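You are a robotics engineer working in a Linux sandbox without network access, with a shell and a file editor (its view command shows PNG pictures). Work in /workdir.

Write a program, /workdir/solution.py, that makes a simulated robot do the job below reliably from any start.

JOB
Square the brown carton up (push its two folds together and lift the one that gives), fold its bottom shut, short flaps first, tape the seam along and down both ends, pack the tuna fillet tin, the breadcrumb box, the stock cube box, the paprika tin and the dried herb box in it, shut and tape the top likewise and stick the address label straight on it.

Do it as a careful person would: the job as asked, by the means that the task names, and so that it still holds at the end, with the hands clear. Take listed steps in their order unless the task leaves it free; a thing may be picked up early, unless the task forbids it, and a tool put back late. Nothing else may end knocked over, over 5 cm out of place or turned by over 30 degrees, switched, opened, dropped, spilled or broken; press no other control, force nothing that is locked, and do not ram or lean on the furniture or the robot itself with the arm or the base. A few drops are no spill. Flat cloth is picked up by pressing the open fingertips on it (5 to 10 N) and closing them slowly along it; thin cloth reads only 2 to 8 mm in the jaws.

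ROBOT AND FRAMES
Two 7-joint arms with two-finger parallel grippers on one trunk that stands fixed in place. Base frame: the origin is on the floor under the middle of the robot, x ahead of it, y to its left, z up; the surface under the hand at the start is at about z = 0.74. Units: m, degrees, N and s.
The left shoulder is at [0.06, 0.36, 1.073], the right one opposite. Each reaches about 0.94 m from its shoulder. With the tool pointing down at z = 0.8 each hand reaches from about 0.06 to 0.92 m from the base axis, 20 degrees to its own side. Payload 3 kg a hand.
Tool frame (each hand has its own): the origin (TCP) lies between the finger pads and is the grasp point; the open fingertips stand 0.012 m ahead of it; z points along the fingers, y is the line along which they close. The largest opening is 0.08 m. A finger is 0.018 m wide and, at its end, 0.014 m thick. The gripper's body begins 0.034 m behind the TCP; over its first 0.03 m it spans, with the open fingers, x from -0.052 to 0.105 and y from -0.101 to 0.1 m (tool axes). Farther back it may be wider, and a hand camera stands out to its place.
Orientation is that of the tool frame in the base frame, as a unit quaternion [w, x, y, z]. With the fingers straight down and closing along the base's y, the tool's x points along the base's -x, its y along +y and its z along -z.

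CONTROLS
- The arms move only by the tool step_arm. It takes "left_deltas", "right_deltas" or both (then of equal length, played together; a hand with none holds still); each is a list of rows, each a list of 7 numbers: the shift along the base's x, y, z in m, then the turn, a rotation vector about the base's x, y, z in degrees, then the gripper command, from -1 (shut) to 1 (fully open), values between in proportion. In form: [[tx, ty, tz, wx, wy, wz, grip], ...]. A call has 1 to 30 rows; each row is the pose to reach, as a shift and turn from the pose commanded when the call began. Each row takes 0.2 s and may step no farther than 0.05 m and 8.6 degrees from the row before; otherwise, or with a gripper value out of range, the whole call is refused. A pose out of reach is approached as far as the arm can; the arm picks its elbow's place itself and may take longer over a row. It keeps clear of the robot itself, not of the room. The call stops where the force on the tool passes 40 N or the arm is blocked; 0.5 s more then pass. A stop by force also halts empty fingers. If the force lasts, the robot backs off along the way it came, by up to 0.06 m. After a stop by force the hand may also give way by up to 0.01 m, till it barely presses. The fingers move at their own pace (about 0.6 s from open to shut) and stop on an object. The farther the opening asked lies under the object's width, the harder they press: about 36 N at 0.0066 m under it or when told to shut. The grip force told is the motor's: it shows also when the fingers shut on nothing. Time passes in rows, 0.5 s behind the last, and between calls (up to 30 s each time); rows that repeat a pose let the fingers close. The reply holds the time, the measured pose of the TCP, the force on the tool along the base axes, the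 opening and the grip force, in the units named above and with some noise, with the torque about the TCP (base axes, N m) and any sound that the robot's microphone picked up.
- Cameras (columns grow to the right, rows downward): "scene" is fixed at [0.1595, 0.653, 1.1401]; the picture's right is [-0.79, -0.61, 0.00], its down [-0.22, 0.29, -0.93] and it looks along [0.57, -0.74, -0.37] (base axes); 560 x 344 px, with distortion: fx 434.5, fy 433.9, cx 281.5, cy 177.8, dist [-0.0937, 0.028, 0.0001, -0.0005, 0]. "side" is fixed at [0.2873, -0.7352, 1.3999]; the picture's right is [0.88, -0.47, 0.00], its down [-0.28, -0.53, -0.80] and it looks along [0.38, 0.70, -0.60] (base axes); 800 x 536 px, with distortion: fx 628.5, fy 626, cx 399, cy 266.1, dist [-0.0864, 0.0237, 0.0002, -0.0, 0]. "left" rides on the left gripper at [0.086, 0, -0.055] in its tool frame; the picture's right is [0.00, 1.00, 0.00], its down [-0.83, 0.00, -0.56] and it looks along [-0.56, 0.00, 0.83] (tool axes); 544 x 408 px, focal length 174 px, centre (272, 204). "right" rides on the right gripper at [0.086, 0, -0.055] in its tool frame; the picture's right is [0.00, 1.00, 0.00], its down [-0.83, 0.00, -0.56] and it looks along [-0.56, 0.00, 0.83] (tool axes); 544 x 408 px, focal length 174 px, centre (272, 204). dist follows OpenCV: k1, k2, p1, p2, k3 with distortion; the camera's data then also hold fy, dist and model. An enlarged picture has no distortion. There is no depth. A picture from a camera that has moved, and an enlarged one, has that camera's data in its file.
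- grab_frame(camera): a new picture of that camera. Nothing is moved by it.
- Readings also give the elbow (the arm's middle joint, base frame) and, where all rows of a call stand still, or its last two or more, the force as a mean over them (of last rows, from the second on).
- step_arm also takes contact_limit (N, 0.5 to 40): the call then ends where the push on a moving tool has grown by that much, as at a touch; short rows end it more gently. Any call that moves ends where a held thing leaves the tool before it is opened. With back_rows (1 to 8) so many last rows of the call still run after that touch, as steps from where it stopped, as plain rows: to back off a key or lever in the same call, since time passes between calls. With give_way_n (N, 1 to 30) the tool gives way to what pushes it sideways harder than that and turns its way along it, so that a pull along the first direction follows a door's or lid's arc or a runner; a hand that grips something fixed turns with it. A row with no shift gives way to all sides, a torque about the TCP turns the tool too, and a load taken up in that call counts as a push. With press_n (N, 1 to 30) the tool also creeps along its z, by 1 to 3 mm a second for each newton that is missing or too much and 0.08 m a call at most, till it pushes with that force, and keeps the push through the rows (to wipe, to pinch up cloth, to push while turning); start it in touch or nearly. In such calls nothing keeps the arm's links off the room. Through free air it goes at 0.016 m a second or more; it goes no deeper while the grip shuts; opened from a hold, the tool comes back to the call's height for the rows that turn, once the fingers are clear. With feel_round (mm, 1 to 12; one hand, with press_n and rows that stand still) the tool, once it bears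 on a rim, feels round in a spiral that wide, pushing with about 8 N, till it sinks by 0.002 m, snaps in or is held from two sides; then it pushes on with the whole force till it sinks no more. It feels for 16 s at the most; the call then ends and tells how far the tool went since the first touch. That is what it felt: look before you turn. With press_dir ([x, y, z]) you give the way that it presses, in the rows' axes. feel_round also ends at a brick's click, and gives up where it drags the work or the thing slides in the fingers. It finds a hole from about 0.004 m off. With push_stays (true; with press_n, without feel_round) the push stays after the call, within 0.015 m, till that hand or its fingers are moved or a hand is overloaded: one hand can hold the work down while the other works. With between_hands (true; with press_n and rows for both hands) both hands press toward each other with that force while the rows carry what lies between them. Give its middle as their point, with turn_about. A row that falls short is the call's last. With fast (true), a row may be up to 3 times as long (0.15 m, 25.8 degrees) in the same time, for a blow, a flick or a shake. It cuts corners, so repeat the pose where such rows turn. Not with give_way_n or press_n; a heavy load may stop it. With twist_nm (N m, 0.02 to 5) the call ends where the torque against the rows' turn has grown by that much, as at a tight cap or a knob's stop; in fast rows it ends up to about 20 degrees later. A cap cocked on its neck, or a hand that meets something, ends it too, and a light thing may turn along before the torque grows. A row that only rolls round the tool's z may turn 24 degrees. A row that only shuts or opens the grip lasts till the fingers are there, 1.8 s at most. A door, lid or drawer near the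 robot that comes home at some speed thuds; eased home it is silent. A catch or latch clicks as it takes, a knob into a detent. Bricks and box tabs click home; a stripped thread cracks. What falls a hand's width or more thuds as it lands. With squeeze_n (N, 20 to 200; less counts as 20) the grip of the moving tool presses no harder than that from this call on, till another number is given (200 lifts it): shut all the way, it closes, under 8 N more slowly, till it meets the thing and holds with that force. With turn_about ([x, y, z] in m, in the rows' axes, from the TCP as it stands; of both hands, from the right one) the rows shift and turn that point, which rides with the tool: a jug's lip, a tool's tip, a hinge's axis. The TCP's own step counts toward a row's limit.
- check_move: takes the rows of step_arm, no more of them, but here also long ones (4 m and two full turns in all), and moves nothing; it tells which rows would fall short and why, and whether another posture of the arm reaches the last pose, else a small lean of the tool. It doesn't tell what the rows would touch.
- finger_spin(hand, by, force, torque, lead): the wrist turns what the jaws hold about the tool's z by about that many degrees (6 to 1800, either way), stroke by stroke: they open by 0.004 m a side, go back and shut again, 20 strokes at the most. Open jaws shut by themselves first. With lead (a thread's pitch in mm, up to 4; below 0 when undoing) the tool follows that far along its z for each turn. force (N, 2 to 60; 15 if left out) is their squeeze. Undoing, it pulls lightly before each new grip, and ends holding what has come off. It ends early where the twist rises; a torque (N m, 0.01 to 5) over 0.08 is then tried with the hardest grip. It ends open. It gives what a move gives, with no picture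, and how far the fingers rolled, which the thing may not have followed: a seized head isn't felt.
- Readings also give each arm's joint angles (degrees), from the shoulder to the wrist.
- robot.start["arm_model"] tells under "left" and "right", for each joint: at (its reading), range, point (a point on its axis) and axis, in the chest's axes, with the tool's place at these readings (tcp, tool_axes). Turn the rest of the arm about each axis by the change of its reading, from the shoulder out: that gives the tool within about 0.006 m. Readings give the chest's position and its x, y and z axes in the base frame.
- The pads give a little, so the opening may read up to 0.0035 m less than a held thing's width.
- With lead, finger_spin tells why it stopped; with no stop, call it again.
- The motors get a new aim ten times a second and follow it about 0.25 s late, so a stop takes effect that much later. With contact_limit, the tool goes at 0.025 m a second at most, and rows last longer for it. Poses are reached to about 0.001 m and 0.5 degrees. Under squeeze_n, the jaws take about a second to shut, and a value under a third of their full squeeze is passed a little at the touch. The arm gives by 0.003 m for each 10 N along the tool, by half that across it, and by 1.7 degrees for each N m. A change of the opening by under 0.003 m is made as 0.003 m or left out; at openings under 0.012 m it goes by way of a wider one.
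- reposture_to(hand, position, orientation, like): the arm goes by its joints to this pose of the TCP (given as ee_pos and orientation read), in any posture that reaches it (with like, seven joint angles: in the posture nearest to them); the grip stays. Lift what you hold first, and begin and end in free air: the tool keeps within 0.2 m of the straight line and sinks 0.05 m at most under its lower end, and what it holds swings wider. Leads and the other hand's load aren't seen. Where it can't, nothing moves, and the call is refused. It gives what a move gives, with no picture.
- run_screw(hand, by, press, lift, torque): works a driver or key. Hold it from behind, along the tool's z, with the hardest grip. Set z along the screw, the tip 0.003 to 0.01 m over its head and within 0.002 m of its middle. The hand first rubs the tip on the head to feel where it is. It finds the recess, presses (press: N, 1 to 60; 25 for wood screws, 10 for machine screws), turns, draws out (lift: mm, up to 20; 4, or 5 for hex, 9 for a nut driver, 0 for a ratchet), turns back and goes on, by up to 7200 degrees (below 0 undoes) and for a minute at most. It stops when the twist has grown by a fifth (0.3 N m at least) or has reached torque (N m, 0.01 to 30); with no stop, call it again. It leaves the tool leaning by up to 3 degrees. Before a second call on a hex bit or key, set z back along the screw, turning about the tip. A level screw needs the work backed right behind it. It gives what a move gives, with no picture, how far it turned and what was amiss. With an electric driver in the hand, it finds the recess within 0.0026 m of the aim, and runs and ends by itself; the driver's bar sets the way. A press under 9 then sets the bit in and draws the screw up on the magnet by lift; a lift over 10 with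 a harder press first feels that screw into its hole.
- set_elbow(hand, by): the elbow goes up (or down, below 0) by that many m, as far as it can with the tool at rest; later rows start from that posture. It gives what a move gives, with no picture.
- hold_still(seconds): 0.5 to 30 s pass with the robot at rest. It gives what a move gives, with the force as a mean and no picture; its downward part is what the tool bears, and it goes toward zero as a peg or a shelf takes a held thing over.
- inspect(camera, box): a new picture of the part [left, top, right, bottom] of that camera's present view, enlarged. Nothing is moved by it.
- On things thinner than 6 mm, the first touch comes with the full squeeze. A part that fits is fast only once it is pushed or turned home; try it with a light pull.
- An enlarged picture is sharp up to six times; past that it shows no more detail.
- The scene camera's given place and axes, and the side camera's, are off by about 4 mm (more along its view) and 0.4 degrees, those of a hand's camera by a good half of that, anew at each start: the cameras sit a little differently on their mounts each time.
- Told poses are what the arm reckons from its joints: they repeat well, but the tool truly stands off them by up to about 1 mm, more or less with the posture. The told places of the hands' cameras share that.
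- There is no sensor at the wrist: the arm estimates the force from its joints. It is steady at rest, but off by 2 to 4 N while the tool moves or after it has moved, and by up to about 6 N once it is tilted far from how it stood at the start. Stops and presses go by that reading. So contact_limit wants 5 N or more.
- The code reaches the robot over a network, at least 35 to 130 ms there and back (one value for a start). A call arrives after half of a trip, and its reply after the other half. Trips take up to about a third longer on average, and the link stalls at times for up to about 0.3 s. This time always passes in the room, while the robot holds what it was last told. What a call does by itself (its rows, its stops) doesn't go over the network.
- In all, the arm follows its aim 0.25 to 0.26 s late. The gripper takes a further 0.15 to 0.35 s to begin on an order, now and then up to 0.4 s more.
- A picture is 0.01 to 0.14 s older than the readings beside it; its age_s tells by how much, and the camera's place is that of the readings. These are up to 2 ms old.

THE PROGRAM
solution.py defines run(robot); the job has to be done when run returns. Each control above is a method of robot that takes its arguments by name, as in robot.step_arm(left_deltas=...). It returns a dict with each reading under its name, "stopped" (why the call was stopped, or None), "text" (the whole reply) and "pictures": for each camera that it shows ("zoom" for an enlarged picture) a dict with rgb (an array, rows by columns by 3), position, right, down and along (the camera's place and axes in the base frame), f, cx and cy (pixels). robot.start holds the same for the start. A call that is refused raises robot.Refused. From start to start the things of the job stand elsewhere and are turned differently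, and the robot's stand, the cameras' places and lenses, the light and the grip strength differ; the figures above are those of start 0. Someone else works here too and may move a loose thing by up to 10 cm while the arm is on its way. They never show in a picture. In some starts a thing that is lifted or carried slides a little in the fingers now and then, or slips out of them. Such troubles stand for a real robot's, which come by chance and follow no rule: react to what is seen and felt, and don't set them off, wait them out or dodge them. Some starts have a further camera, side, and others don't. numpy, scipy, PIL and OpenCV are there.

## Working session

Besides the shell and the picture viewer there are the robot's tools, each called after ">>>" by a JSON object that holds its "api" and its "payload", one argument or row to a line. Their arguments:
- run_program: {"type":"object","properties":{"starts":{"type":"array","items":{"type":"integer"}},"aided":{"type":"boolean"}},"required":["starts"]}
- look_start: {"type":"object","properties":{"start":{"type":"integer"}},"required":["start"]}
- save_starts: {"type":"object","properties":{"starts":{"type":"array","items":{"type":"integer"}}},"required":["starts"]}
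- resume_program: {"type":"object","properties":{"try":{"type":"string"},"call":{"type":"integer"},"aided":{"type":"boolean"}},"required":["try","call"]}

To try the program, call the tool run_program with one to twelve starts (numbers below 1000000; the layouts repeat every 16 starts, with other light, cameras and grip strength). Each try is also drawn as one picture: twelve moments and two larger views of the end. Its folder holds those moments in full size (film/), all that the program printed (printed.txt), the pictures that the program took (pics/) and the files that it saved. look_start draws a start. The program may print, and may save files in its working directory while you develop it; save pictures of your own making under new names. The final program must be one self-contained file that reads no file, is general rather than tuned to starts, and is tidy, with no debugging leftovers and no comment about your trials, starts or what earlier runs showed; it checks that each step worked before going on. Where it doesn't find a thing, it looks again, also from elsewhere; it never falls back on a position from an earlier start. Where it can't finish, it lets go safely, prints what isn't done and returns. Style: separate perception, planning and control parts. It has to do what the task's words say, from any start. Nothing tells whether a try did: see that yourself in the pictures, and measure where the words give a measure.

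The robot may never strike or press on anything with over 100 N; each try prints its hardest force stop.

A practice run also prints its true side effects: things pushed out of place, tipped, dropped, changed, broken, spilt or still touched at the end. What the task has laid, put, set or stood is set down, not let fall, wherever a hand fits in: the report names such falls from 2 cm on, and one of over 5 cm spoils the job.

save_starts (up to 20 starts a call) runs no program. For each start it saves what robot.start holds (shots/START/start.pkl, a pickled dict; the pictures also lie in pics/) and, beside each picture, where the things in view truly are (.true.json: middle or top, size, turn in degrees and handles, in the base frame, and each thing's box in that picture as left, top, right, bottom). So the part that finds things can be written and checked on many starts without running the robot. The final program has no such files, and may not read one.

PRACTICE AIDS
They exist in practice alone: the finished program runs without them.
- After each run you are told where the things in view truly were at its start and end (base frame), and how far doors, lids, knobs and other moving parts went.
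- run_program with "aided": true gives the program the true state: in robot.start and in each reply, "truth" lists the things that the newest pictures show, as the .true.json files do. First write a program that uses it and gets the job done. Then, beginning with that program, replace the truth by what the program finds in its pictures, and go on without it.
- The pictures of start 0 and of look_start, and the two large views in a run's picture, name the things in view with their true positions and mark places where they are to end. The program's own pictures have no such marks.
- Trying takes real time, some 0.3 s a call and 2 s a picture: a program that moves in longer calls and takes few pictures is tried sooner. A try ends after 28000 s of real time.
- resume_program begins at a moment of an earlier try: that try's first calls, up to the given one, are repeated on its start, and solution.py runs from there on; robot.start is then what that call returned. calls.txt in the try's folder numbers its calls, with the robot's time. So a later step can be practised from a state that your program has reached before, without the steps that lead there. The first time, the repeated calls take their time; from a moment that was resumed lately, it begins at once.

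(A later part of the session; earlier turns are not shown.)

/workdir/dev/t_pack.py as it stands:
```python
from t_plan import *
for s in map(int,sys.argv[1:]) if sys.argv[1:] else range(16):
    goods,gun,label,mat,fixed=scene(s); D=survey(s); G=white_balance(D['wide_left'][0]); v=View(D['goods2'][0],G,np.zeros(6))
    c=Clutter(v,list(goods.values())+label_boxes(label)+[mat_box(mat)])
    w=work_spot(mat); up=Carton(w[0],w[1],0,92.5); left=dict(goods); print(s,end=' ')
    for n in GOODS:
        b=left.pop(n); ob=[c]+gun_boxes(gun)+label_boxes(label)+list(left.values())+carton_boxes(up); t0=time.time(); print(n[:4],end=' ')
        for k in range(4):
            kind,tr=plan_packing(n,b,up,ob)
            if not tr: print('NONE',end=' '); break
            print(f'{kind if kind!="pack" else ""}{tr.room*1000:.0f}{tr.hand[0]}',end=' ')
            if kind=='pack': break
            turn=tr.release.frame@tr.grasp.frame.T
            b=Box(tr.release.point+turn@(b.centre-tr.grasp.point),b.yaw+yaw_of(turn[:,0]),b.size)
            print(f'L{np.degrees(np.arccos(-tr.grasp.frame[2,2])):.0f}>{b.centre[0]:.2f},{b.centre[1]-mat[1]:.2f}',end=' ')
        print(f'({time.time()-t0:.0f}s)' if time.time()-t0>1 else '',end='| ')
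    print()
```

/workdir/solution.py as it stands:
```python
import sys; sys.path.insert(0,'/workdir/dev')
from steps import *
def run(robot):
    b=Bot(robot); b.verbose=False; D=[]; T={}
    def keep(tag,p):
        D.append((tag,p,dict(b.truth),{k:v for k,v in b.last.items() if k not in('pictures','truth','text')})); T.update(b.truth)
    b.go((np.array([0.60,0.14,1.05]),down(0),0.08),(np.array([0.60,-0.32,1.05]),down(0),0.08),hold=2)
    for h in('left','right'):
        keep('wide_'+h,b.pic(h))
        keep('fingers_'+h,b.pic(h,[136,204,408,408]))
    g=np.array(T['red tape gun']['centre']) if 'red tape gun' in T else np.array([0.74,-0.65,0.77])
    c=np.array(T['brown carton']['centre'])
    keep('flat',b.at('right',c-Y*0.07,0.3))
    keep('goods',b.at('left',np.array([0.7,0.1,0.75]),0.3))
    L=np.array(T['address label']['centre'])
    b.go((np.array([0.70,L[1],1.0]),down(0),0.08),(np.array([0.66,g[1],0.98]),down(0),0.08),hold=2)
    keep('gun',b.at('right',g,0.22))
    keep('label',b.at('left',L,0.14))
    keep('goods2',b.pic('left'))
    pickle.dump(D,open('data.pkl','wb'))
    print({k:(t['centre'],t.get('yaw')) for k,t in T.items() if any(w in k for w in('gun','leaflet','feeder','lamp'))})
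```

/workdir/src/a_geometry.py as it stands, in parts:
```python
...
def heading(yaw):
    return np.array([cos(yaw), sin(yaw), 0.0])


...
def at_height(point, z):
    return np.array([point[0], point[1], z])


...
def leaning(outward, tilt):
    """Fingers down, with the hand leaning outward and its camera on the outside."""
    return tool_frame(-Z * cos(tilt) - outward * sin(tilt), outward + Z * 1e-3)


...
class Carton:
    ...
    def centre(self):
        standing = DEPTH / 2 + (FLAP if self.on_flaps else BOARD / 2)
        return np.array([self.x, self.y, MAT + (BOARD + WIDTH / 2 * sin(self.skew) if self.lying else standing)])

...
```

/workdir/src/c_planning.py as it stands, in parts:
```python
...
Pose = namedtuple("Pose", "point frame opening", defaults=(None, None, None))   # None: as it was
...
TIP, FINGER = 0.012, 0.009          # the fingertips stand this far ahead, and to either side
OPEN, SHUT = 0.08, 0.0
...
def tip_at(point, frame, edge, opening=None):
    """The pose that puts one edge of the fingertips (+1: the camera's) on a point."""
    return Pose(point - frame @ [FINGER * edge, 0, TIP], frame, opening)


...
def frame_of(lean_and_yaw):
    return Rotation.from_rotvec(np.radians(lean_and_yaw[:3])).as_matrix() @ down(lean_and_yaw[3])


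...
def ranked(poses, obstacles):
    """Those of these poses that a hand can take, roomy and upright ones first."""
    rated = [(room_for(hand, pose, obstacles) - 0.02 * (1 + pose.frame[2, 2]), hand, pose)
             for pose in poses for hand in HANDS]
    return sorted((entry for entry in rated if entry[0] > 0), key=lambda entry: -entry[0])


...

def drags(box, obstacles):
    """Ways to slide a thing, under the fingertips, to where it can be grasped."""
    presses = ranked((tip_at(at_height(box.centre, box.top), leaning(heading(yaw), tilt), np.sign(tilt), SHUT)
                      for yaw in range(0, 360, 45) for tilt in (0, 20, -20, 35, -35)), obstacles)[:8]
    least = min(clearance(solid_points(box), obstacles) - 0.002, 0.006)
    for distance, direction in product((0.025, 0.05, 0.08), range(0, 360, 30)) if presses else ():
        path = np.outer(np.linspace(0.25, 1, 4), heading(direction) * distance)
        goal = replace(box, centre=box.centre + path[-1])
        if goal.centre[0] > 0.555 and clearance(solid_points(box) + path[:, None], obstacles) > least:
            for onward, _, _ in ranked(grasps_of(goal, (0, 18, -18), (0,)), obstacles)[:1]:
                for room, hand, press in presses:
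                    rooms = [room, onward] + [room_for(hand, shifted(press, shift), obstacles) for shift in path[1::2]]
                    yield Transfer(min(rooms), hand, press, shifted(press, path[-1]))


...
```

View /workdir/v/a.png

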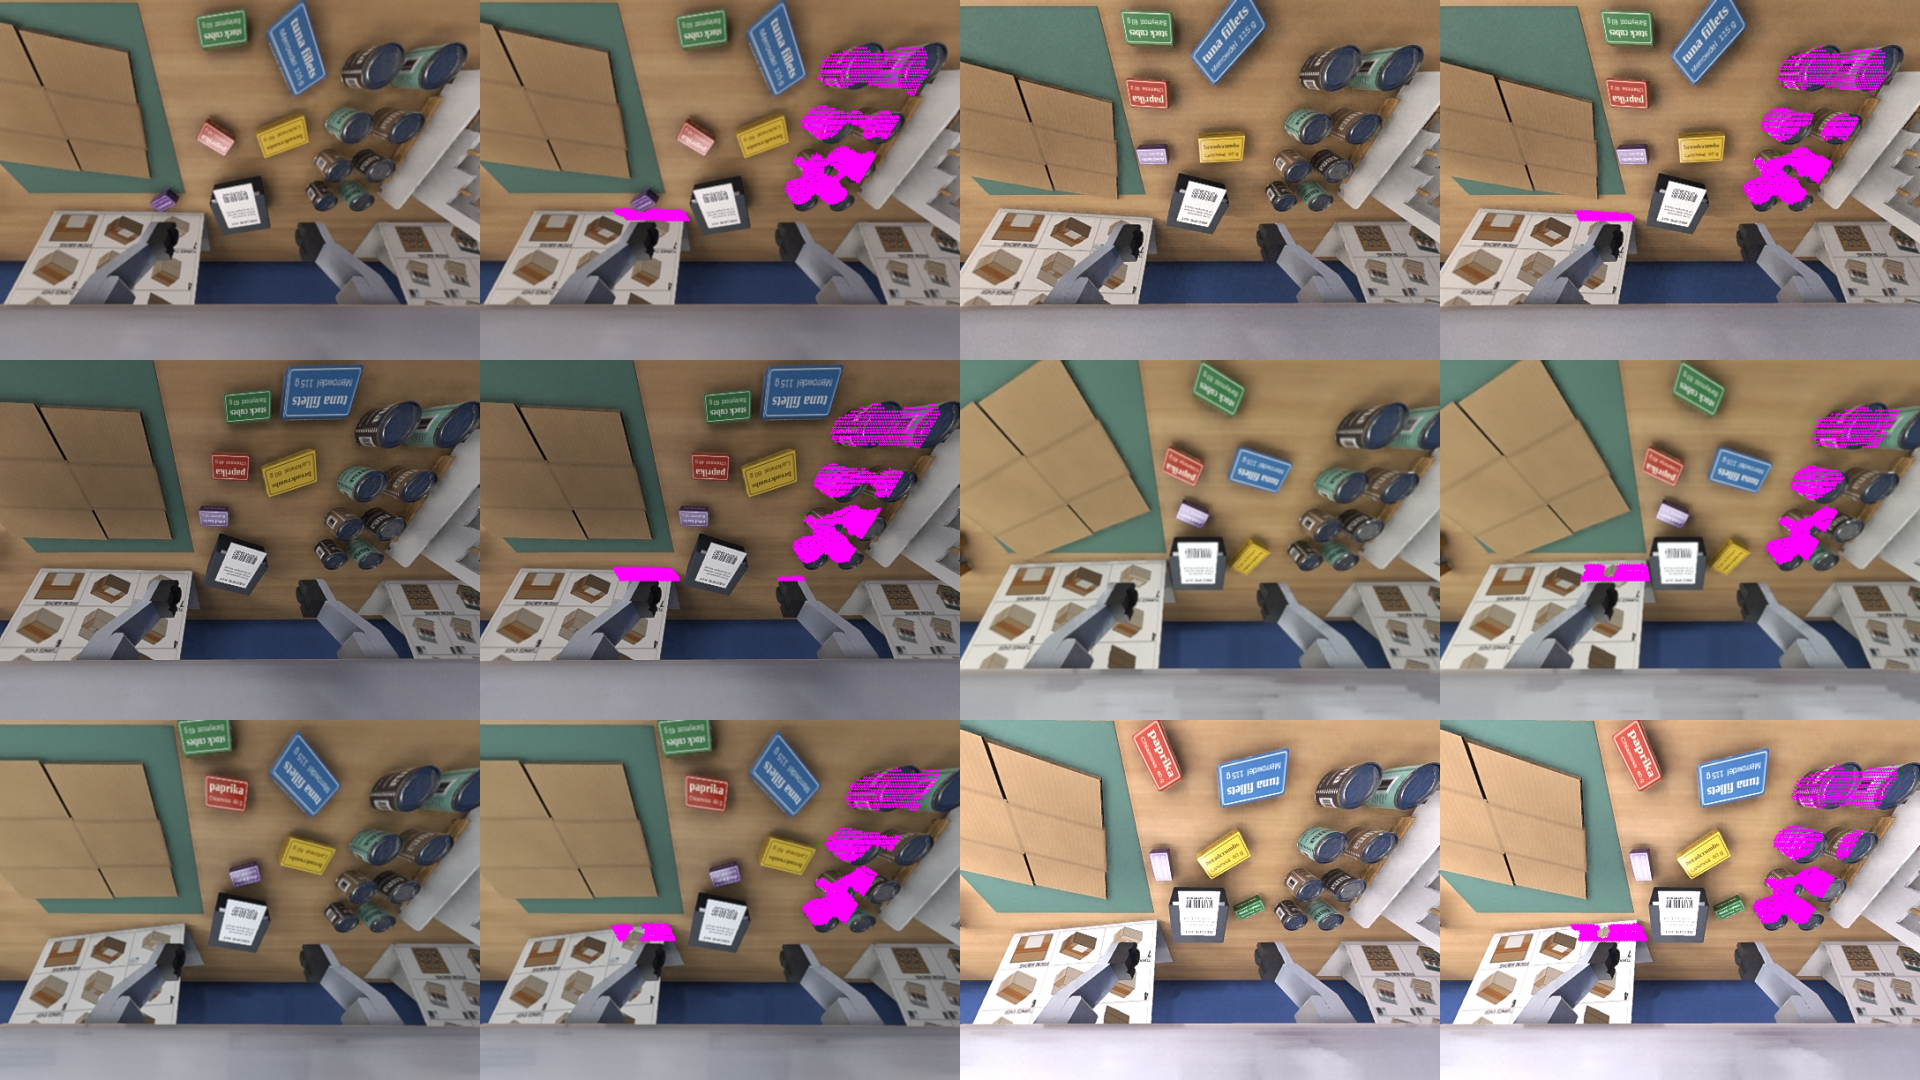

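```bash
cd /workdir && python - <<'EOF'
p='src/c_planning.py'; s=open(p).read()
s=s.replace('''def drags(box, obstacles):
    """Ways to slide a thing, under the fingertips, to where it can be grasped."""
    presses = ranked((tip_at(at_height(box.centre, box.top), leaning(heading(yaw), tilt), np.sign(tilt), SHUT)
                      for yaw in range(0, 360, 45) for tilt in (0, 20, -20, 35, -35)), obstacles)[:8]
''','''def presses_on(box):
    leans = [np.zeros(3)] + [heading(direction) * tilt for direction in range(0, 360, 45) for tilt in (12, 24, 36)]
    for lean, yaw in product(leans, range(0, 360, 30)):
        frame = frame_of([*lean, yaw])
        lowest = [*-np.sign(frame[2, :2].round(2)) * (FINGER, 0.012), TIP]
        yield Pose(at_height(box.centre, box.top) - frame @ lowest, frame, SHUT)


def drags(box, obstacles):
    """Ways to slide a thing, under the fingertips, to where it can be grasped."""
    presses = ranked(presses_on(box), obstacles)[:12]
''')
s=s.replace("goal.centre[0] > 0.555 and","goal.centre[0] > 0.54 and")
open(p,'w').write(s)
EOF
cd dev; time python t_pack.py 0 2 5 7 11 12 14
```

```text
0 tuna 11r | brea drag12l L12>0.69,0.46 12l (2s)| stoc 9r | papr 12r | drie 6l | 
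2 tuna 11r | brea drag12l L12>0.64,0.43 12r (2s)| stoc relay9l L0>0.56,0.40 9r (3s)| papr relay12l L0>0.56,0.40 12r (3s)| drie 11r | 
5 tuna 9r | brea drag12l L12>0.68,0.46 relay12l L0>0.66,0.40 12r (4s)| stoc 9r | papr 11r | drie relay7l L18>0.56,0.28 11r (3s)| 
7 tuna 11r | brea 12r | stoc 9r | papr 12r | drie drag10l L24>0.72,0.30 11r (5s)| 
11 tuna 11r | brea drag9l L24>0.80,0.45 relay9l L0>0.66,0.42 9r (2s)| stoc 9r | papr 12r | drie drag7l L24>0.73,0.32 10r (2s)| 
12 tuna 11r | brea relay11r L18>0.56,0.39 12r (2s)| stoc drag1l L12>0.80,0.47 drag9l L0>0.73,0.43 relay9l L0>0.56,0.39 9r (6s)| papr 11r | drie drag10l L24>0.69,0.32 7r (2s)| 
14 tuna 11r | brea 12r | stoc drag7l L36>0.55,0.33 9r (2s)| papr 8r | drie drag7l L24>0.71,0.33 9r (2s)| 
real	0m39.770s
user	0m39.852s
sys	0m0.076s
```

```bash
cd /workdir; ls runs/054_start0 runs/054_start0/pics | head -20; python - <<'EOF'
import json,glob
f=sorted(glob.glob('/workdir/runs/043_start0/pics/*.true.json'))
print(len(f))
for t in json.load(open(f[-1]))['things']:
    if 'carton' in t['name']: print(t)
import pickle
S=pickle.load(open('/workdir/shots/0/start.pkl','rb'))
print([k for k in S]); print({k:(v if k!='rgb' else v.shape) for k,v in S['pictures']['right'].items()})
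EOF
tail -5 runs/054_start0/calls.txt; grep -h -o "STOP.*" runs/*/printed.txt | sort | uniq -c | sort -rn | cut -c1-200 | head -20;  grep -h "SHORT" runs/*/printed.txt | cut -c1-300 | head -4
```

```text
runs/054_start0:
calls.txt
film
film.png
pics
printed.txt
solution.py

runs/054_start0/pics:
376_zoom.json
376_zoom.png
0
310 573.3 s step_arm
311 575.1 s step_arm
312 576.9 s step_arm
313 578.9 s step_arm
314 579.0 s inspect
      1 STOP stopped in row 3 (left hand): the force on the tool passed its limit at 40 N (the readings are from after the stop); the commanded pose is now the measured one
      1 STOP stopped in row 10 (left hand): the force on the tool passed its limit at 41 N (the readings are from after the stop); the commanded pose is now the measured one
      1 STOP short
   SHORT ["left joints allow a turn about the tool's z of: [130.0, -220.0]", "right joints allow a turn about the tool's z of: [240.0, -160.0]", 'stops so far: 1, the hardest at 40 N', 'stopped in row 3 (left hand): the force on the tool passed its limit at 40 N (the readings are from after the stop
   SHORT ["left joints allow a turn about the tool's z of: [130.0, -220.0]", "right joints allow a turn about the tool's z of: [240.0, -160.0]", 'stops so far: 2, the hardest at 41 N', 'stopped in row 10 (left hand): the force on the tool passed its limit at 41 N (the readings are from after the sto
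   SHORT ["left joints allow a turn about the tool's z of: [130.0, -220.0]", 'stops so far: 2, the hardest at 41 N']
   SHORT ['right hand out of reach, approached as far as the arm can: row 25 (row 25: joint 5 at its end (1 is at the shoulder); short by 0.003 m and 6.0 degrees)', "left joints allow a turn about the tool's z of: [290.0, -30.0]", "right joints allow a turn about the tool's z of: [230.0, -140.0]", 'Traceback (most recent call last):
  File "<stdin>", line 4, in <module>
IndexError: list index out of range
```

```bash
cd /workdir; python - <<'EOF'
import json,glob,pickle
print(glob.glob('/workdir/runs/*/pics/*.true.json')[:3])
for t in json.load(open('/workdir/shots/0/pics/000_side.true.json'))['things']:
    if 'carton' in t['name'] or 'gun' in t['name']: print(t)
S=pickle.load(open('/workdir/shots/0/start.pkl','rb'))
print([k for k in S]); print({k:(v if k!='rgb' else v.shape) for k,v in S['pictures']['right'].items()})
EOF
ls shots/0/pics; grep -h "pivot" runs/*/printed.txt | head -3 | cut -c1-500; grep -h -i "heard" runs/*/printed.txt | cut -c1-200 | sed 's/.*heard/heard/' | sort | uniq -c | sort -rn | head -8
```

```text
[]
{'name': 'brown carton', 'centre': [0.739, -0.123, 0.744], 'size': [0.22, 0.091, 0.004], 'yaw': -105.0, 'tilt': 0, 'foot_top_z': [0.742, 0.745]}
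{'name': 'brown carton inside', 'top': [0.701, -0.113, 0.82], 'size': [0.208, 0.138], 'yaw': -105.0}
{'name': 'brown carton back bottom flap', 'centre': [0.621, -0.247, 0.753], 'handles': [[0.583, -0.274, 0.753]], 'moves': 'turns', 'axis': [-0.25, -0.97, 0.0], 'pivot': [0.657, -0.257, 0.753], 'now': 0.0, 'shut_open': [90.0, 0.0], 'box': [400, 325, 499, 450]}
{'name': 'brown carton right bottom flap', 'centre': [0.616, -0.282, 0.746], 'handles': [[0.593, -0.252, 0.746]], 'moves': 'turns', 'axis': [0.25, 0.97, -0.03], 'pivot': [0.652, -0.292, 0.746], 'now': -0.0, 'shut_open': [90.0, 0.0], 'box': [443, 438, 499, 452]}
{'name': 'brown carton front bottom flap', 'centre': [0.658, -0.102, 0.744], 'handles': [[0.638, -0.06, 0.744]], 'moves': 'turns', 'axis': [0.25, 0.97, 0.0], 'pivot': [0.695, -0.112, 0.744], 'now': 0.0, 'shut_open': [90.0, 0.0], 'box': [378, 278, 446, 370]}
{'name': 'brown carton left bottom flap', 'centre': [0.671, -0.069, 0.75], 'handles': [[0.636, -0.085, 0.751]], 'moves': 'turns', 'axis': [-0.25, -0.97, 0.03], 'pivot': [0.708, -0.079, 0.75], 'now': 0.0, 'shut_open': [90.0, 0.0], 'box': [380, 269, 449, 332]}
{'name': 'brown carton back wall', 'centre': [0.702, -0.268, 0.753], 'moves': 'turns', 'axis': [-0.97, 0.25, 0.0], 'pivot': [0.674, -0.375, 0.751], 'now': 178.0, 'shut_open': [90.0, 0.0], 'box': [446, 314, 567, 440]}
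{'name': 'brown carton right wall', 'centre': [0.693, -0.302, 0.746], 'moves': 'turns', 'axis': [-0.97, 0.25, 0.0], 'pivot': [0.712, -0.23, 0.745], 'now': 2.0, 'shut_open': [90.0, 0.0], 'box': [501, 426, 563, 442]}
['stopped', 'text', 't', 'left_ee_pos', 'left_orientation', 'left_wrist_force', 'left_wrist_torque', 'left_opening', 'left_grasp_force', 'left_joint angles', 'left_elbow', 'right_ee_pos', 'right_orientation', 'right_wrist_force', 'right_wrist_torque', 'right_opening', 'right_grasp_force', 'right_joint angles', 'right_elbow', 'chest position', 'chest axes', 'pictures', 'arm_model']
{'position': array([ 0.4133, -0.1901,  1.0324]), 'right': array([ 6.0e-04,  1.0e+00, -1.1e-03]), 'down': array([8.263e-01, 1.000e-04, 5.633e-01]), 'along': array([ 0.5633, -0.0013, -0.8263]), 'f': 174.3, 'cx': 272.0, 'cy': 204.0, 'age_s': 0.037, 'rgb': (408, 544, 3)}
000_left.json
000_left.png
000_left.true.json
000_right.json
000_right.png
000_right.true.json
000_scene.json
000_scene.png
000_scene.true.json
000_side.json
000_side.png
000_side.true.json
[{"name": "brown carton", "centre": [0.739, -0.123, 0.744], "size": [0.22, 0.091, 0.004], "yaw": -105.0, "tilt": 0, "foot_top_z": [0.742, 0.745]}, {"name": "tuna fillet tin", "centre": [0.571, 0.208, 0.753], "size": [0.1, 0.055, 0.027], "yaw": 135.0, "tilt": 0, "foot_top_z": [0.74, 0.767]}, {"name": "brown carton inside", "top": [0.701, -0.113, 0.82], "size": [0.208, 0.138], "yaw": -105.0}, {"name": "breadcrumb box", "centre": [0.733, 0.211, 0.756], "size": [0.088, 0.052, 0.032], "yaw": 93.0, "t
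[{"name": "brown carton", "centre": [0.739, -0.123, 0.744], "size": [0.22, 0.091, 0.004], "yaw": -105.0, "tilt": 0, "foot_top_z": [0.742, 0.745]}, {"name": "tuna fillet tin", "centre": [0.571, 0.208, 0.753], "size": [0.1, 0.055, 0.027], "yaw": 135.0, "tilt": 0, "foot_top_z": [0.74, 0.767]}, {"name": "brown carton inside", "top": [0.701, -0.113, 0.82], "size": [0.208, 0.138], "yaw": -105.0}, {"name": "breadcrumb box", "centre": [0.733, 0.211, 0.756], "size": [0.088, 0.052, 0.032], "yaw": 93.0, "t
[{"name": "brown carton", "centre": [0.739, -0.123, 0.744], "size": [0.22, 0.091, 0.004], "yaw": -105.0, "tilt": 0, "foot_top_z": [0.742, 0.745]}, {"name": "tuna fillet tin", "centre": [0.571, 0.208, 0.753], "size": [0.1, 0.055, 0.027], "yaw": 135.0, "tilt": 0, "foot_top_z": [0.74, 0.767]}, {"name": "brown carton inside", "top": [0.701, -0.113, 0.82], "size": [0.208, 0.138], "yaw": -105.0}, {"name": "breadcrumb box", "centre": [0.733, 0.211, 0.756], "size": [0.088, 0.052, 0.032], "yaw": 93.0, "t
     11 heard: rip']
      5 heard: rip, rip']
      2 heard: snap']
      1 heard: snap'] None
      1 heard: rip, snap']
      1 heard: rip, rip, rip, rip'] FL [-2.3  0.4  4.1] FR [ 1.4  1.8 -0.9] C [0.664, -0.114, 0.789] -1.0 90 BaBo=90 BaT=90.3 FBo=90 FT=90.3 LT=90 RBo=89.7 RT=90 RW=87.5 
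      1 heard: rip, rip, rip'] None
      1 heard: rip, rip, rip']
```

```bash
cd /workdir; for n in 020 022 028 036 042 043 047 048; do echo "--- $n"; tail -n +3 runs/${n}_start0/solution.py | cut -c1-260; done
```

```text
--- 020
def run(robot):
    b=Bot(robot); b.verbose=False
    c,u,w=carton(b,'side')
    slide(b,c,u,(0.655,-0.13))
    c,u,w=carton(b,'scene')
    square(b,c,u,w,152,lambda t: walls(b,t))
    b.state('scene')
--- 022
def run(robot):
    b=Bot(robot); b.verbose=False
    c,u,w=carton(b,'scene')
    stand(b,c,u,w,(0.65,-0.17),lambda t: hinges(b,tag=t))
    b.state('side')
--- 028
def run(robot):
    b=Bot(robot); b.verbose=False; log=lambda t: hinges(b,tag=t)
    b.go((np.array([0.65,0.05,1.08]),down(-80)),(b.pos('right')+Z*0.03-Y*0.05,down(80)))
    m,a,s=upright(b)
    splay(b,m,a,m[2]+0.0455,(80,))
    b.mv('left',(np.array([0.6,0.2,1.1]),))
    for e in (-1,1):
        m,a,s=upright(b); n=np.cross(Z,s); n=-e*n*np.sign(n@a)
        short_flap(b,'right',m+a*e*0.11+Z*0.042,n,a,-Y,125,log)
    m,a,s=upright(b)
    close_long(b,m,a,m[2]+0.0455,-42,log)
    upright(b)
--- 036
def run(robot):
    b=Bot(robot); b.verbose=False; log=lambda t: hinges(b,tag=t)
    m,a,s=upright(b)
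    close_hold(b,m,a,m[2]+0.0455,-42,-0.09,0.05,log)
    m,a,s=upright(b)
    getgun(b)
    b.mv('right',gunpose(np.array([0.72,-0.36,0.93]),-120),hold=2)
    top=m[2]+0.049; c=np.array([m[0],m[1],top])
    log=lambda t: tapes(b,t,P=(0.72,-0.19,0.92),half=0.1)
    g=lambda x,z,phi=-130:gunpose(c+a*x+Z*(0.012+z),phi,a)
    b.mv('right',g(0.10,0.025),g(0.10,0.008),hold=2); log('above')
    for z in(-0.002,-0.005,-0.008):
        b.mv('right',g(0.10,z),v=0.002,hold=3); log(z)
    b.mv('right',g(0.08,z),v=0.005,hold=2); log('moved')
    b.mv('right',g(0.06,z),v=0.005,hold=2); log('moved')
    tapes(b,'side','side',P=(0.74,-0.19,0.9),half=0.1); b.pic('left')
--- 042
def run(robot):
    b=Bot(robot); b.verbose=False
    c=np.array([0.664,-0.187,0.912]); a=rot(Z,1)@X; s=np.cross(Z,a)
    log=lambda t: tapes(b,t,'side',(0.66,-0.3,0.85),0.4)
    p=b.pos('right')
    b.mv('right',(p-a*0.04,),v=0.01)
    b.mv('right',(p-a*0.04+Z*0.1-s*0.2,))
    b.mv('left',(b.pos('left')+Z*0.05+s*0.05,),(b.pos('left')+Z*0.15+s*0.2,))
    g=np.array([0.70,-0.551,0.766])
    b.mv('right',(g+Z*0.25,down(0)),(g+Z*0.02,)); log('over')
    b.mv('right',(g+Z*0.001,),v=0.004,hold=1); log('down')
    b.mv('right',(None,None,0.05),hold=3); b.mv('right',(g+Z*0.25,)); log('gun back')
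    T=hinges(b,'side',tag='pre'); print(T.get('brown carton'))
    m=c-Z*0.0455
    log=lambda t: hinges(b,'side',(0.66,-0.2,0.85),0.4,t)
    P=m-a*0.03+Z*0.003; Q=np.array([0.67,-0.19,0.742+0.1118+0.03])
    quarter(b,P,Q,a,-50,0.742+0.2,log,a2=X)
    m=Q-Z*0.03-X*0.003
    P=m-X*0.024+Z*0.04; Q=np.array([0.66+0.04,-0.19,0.742+0.049+0.024])
    quarter(b,P,Q,X,-80,0.742+0.19,log)
    T=hinges(b,'side',tag='end'); 
    for t in T.values():
        if 'carton' in t['name']: print(t)
--- 043
def run(robot):
    b=Bot(robot); b.verbose=False
    log=lambda t: hinges(b,'side',(0.66,-0.2,0.85),0.4,t)
    m=np.array([0.663,-0.1905,0.789]); a=rot(Z,-1)@X; s=np.cross(Z,a)
    b.go([(np.array([0.66,0.0,1.02]),),(None,down(0)),(None,down(-90))],[(np.array([0.66,-0.38,1.02]),),(None,down(0)),(None,down(90))]); log('up')
    splay(b,m,a,0.835,(165,),log)
    b.go([(np.array([0.55,0.25,1.05]),down(0))],[(np.array([0.6,-0.3,1.02]),down(0))]); log('ready')
    m,a,s=upright(b)
    b.mv('right',(np.array([0.571,0.208,0.95]),down(-45),0.08)) if 0 else None
--- 047
def run(robot):
    b=Bot(robot); b.verbose=False
    log=lambda t: hinges(b,'side',(0.66,-0.2,0.85),0.25,t)
    m=np.array([0.664,-0.19,0.789]); a=rot(Z,-1)@X; s=np.cross(Z,a)
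    b.mv('right',(b.pos('right')+Z*0.03-Y*0.05,down(80),0.0))
    for e,top,st in ((-1,120,16),(1,110,0)):
        short_flap(b,'right',m+a*e*0.1115+Z*0.042,-e*rot(Z,2.5)@a,a,-Y,top,log,start=st)
    close_hold(b,m,a,0.835,-87,-0.09,0.05,log)
    getgun(b); log('gun')
--- 048
def run(robot):
    b=Bot(robot); b.verbose=False
    def log(t):
        hd=[l for l in b.last['text'].split('\n') if 'hear' in l.lower()]; hinges(b,'side',(0.66,-0.2,0.85),0.25,str(t)+str(hd))
    m=np.array([0.664,-0.19,0.789]); a=rot(Z,-1)@X; s=np.cross(Z,a)
    close_slide(b,m,a,0.835,-87,log)
    m,a,s=upright(b)
    getgun(b)
    stroke(b,np.array([m[0],m[1],0.8368+0.0015]),a,log)
    putgun(b); log('end')
    b.at('scene',np.array([0.66,-0.19,0.83]),0.18)
```

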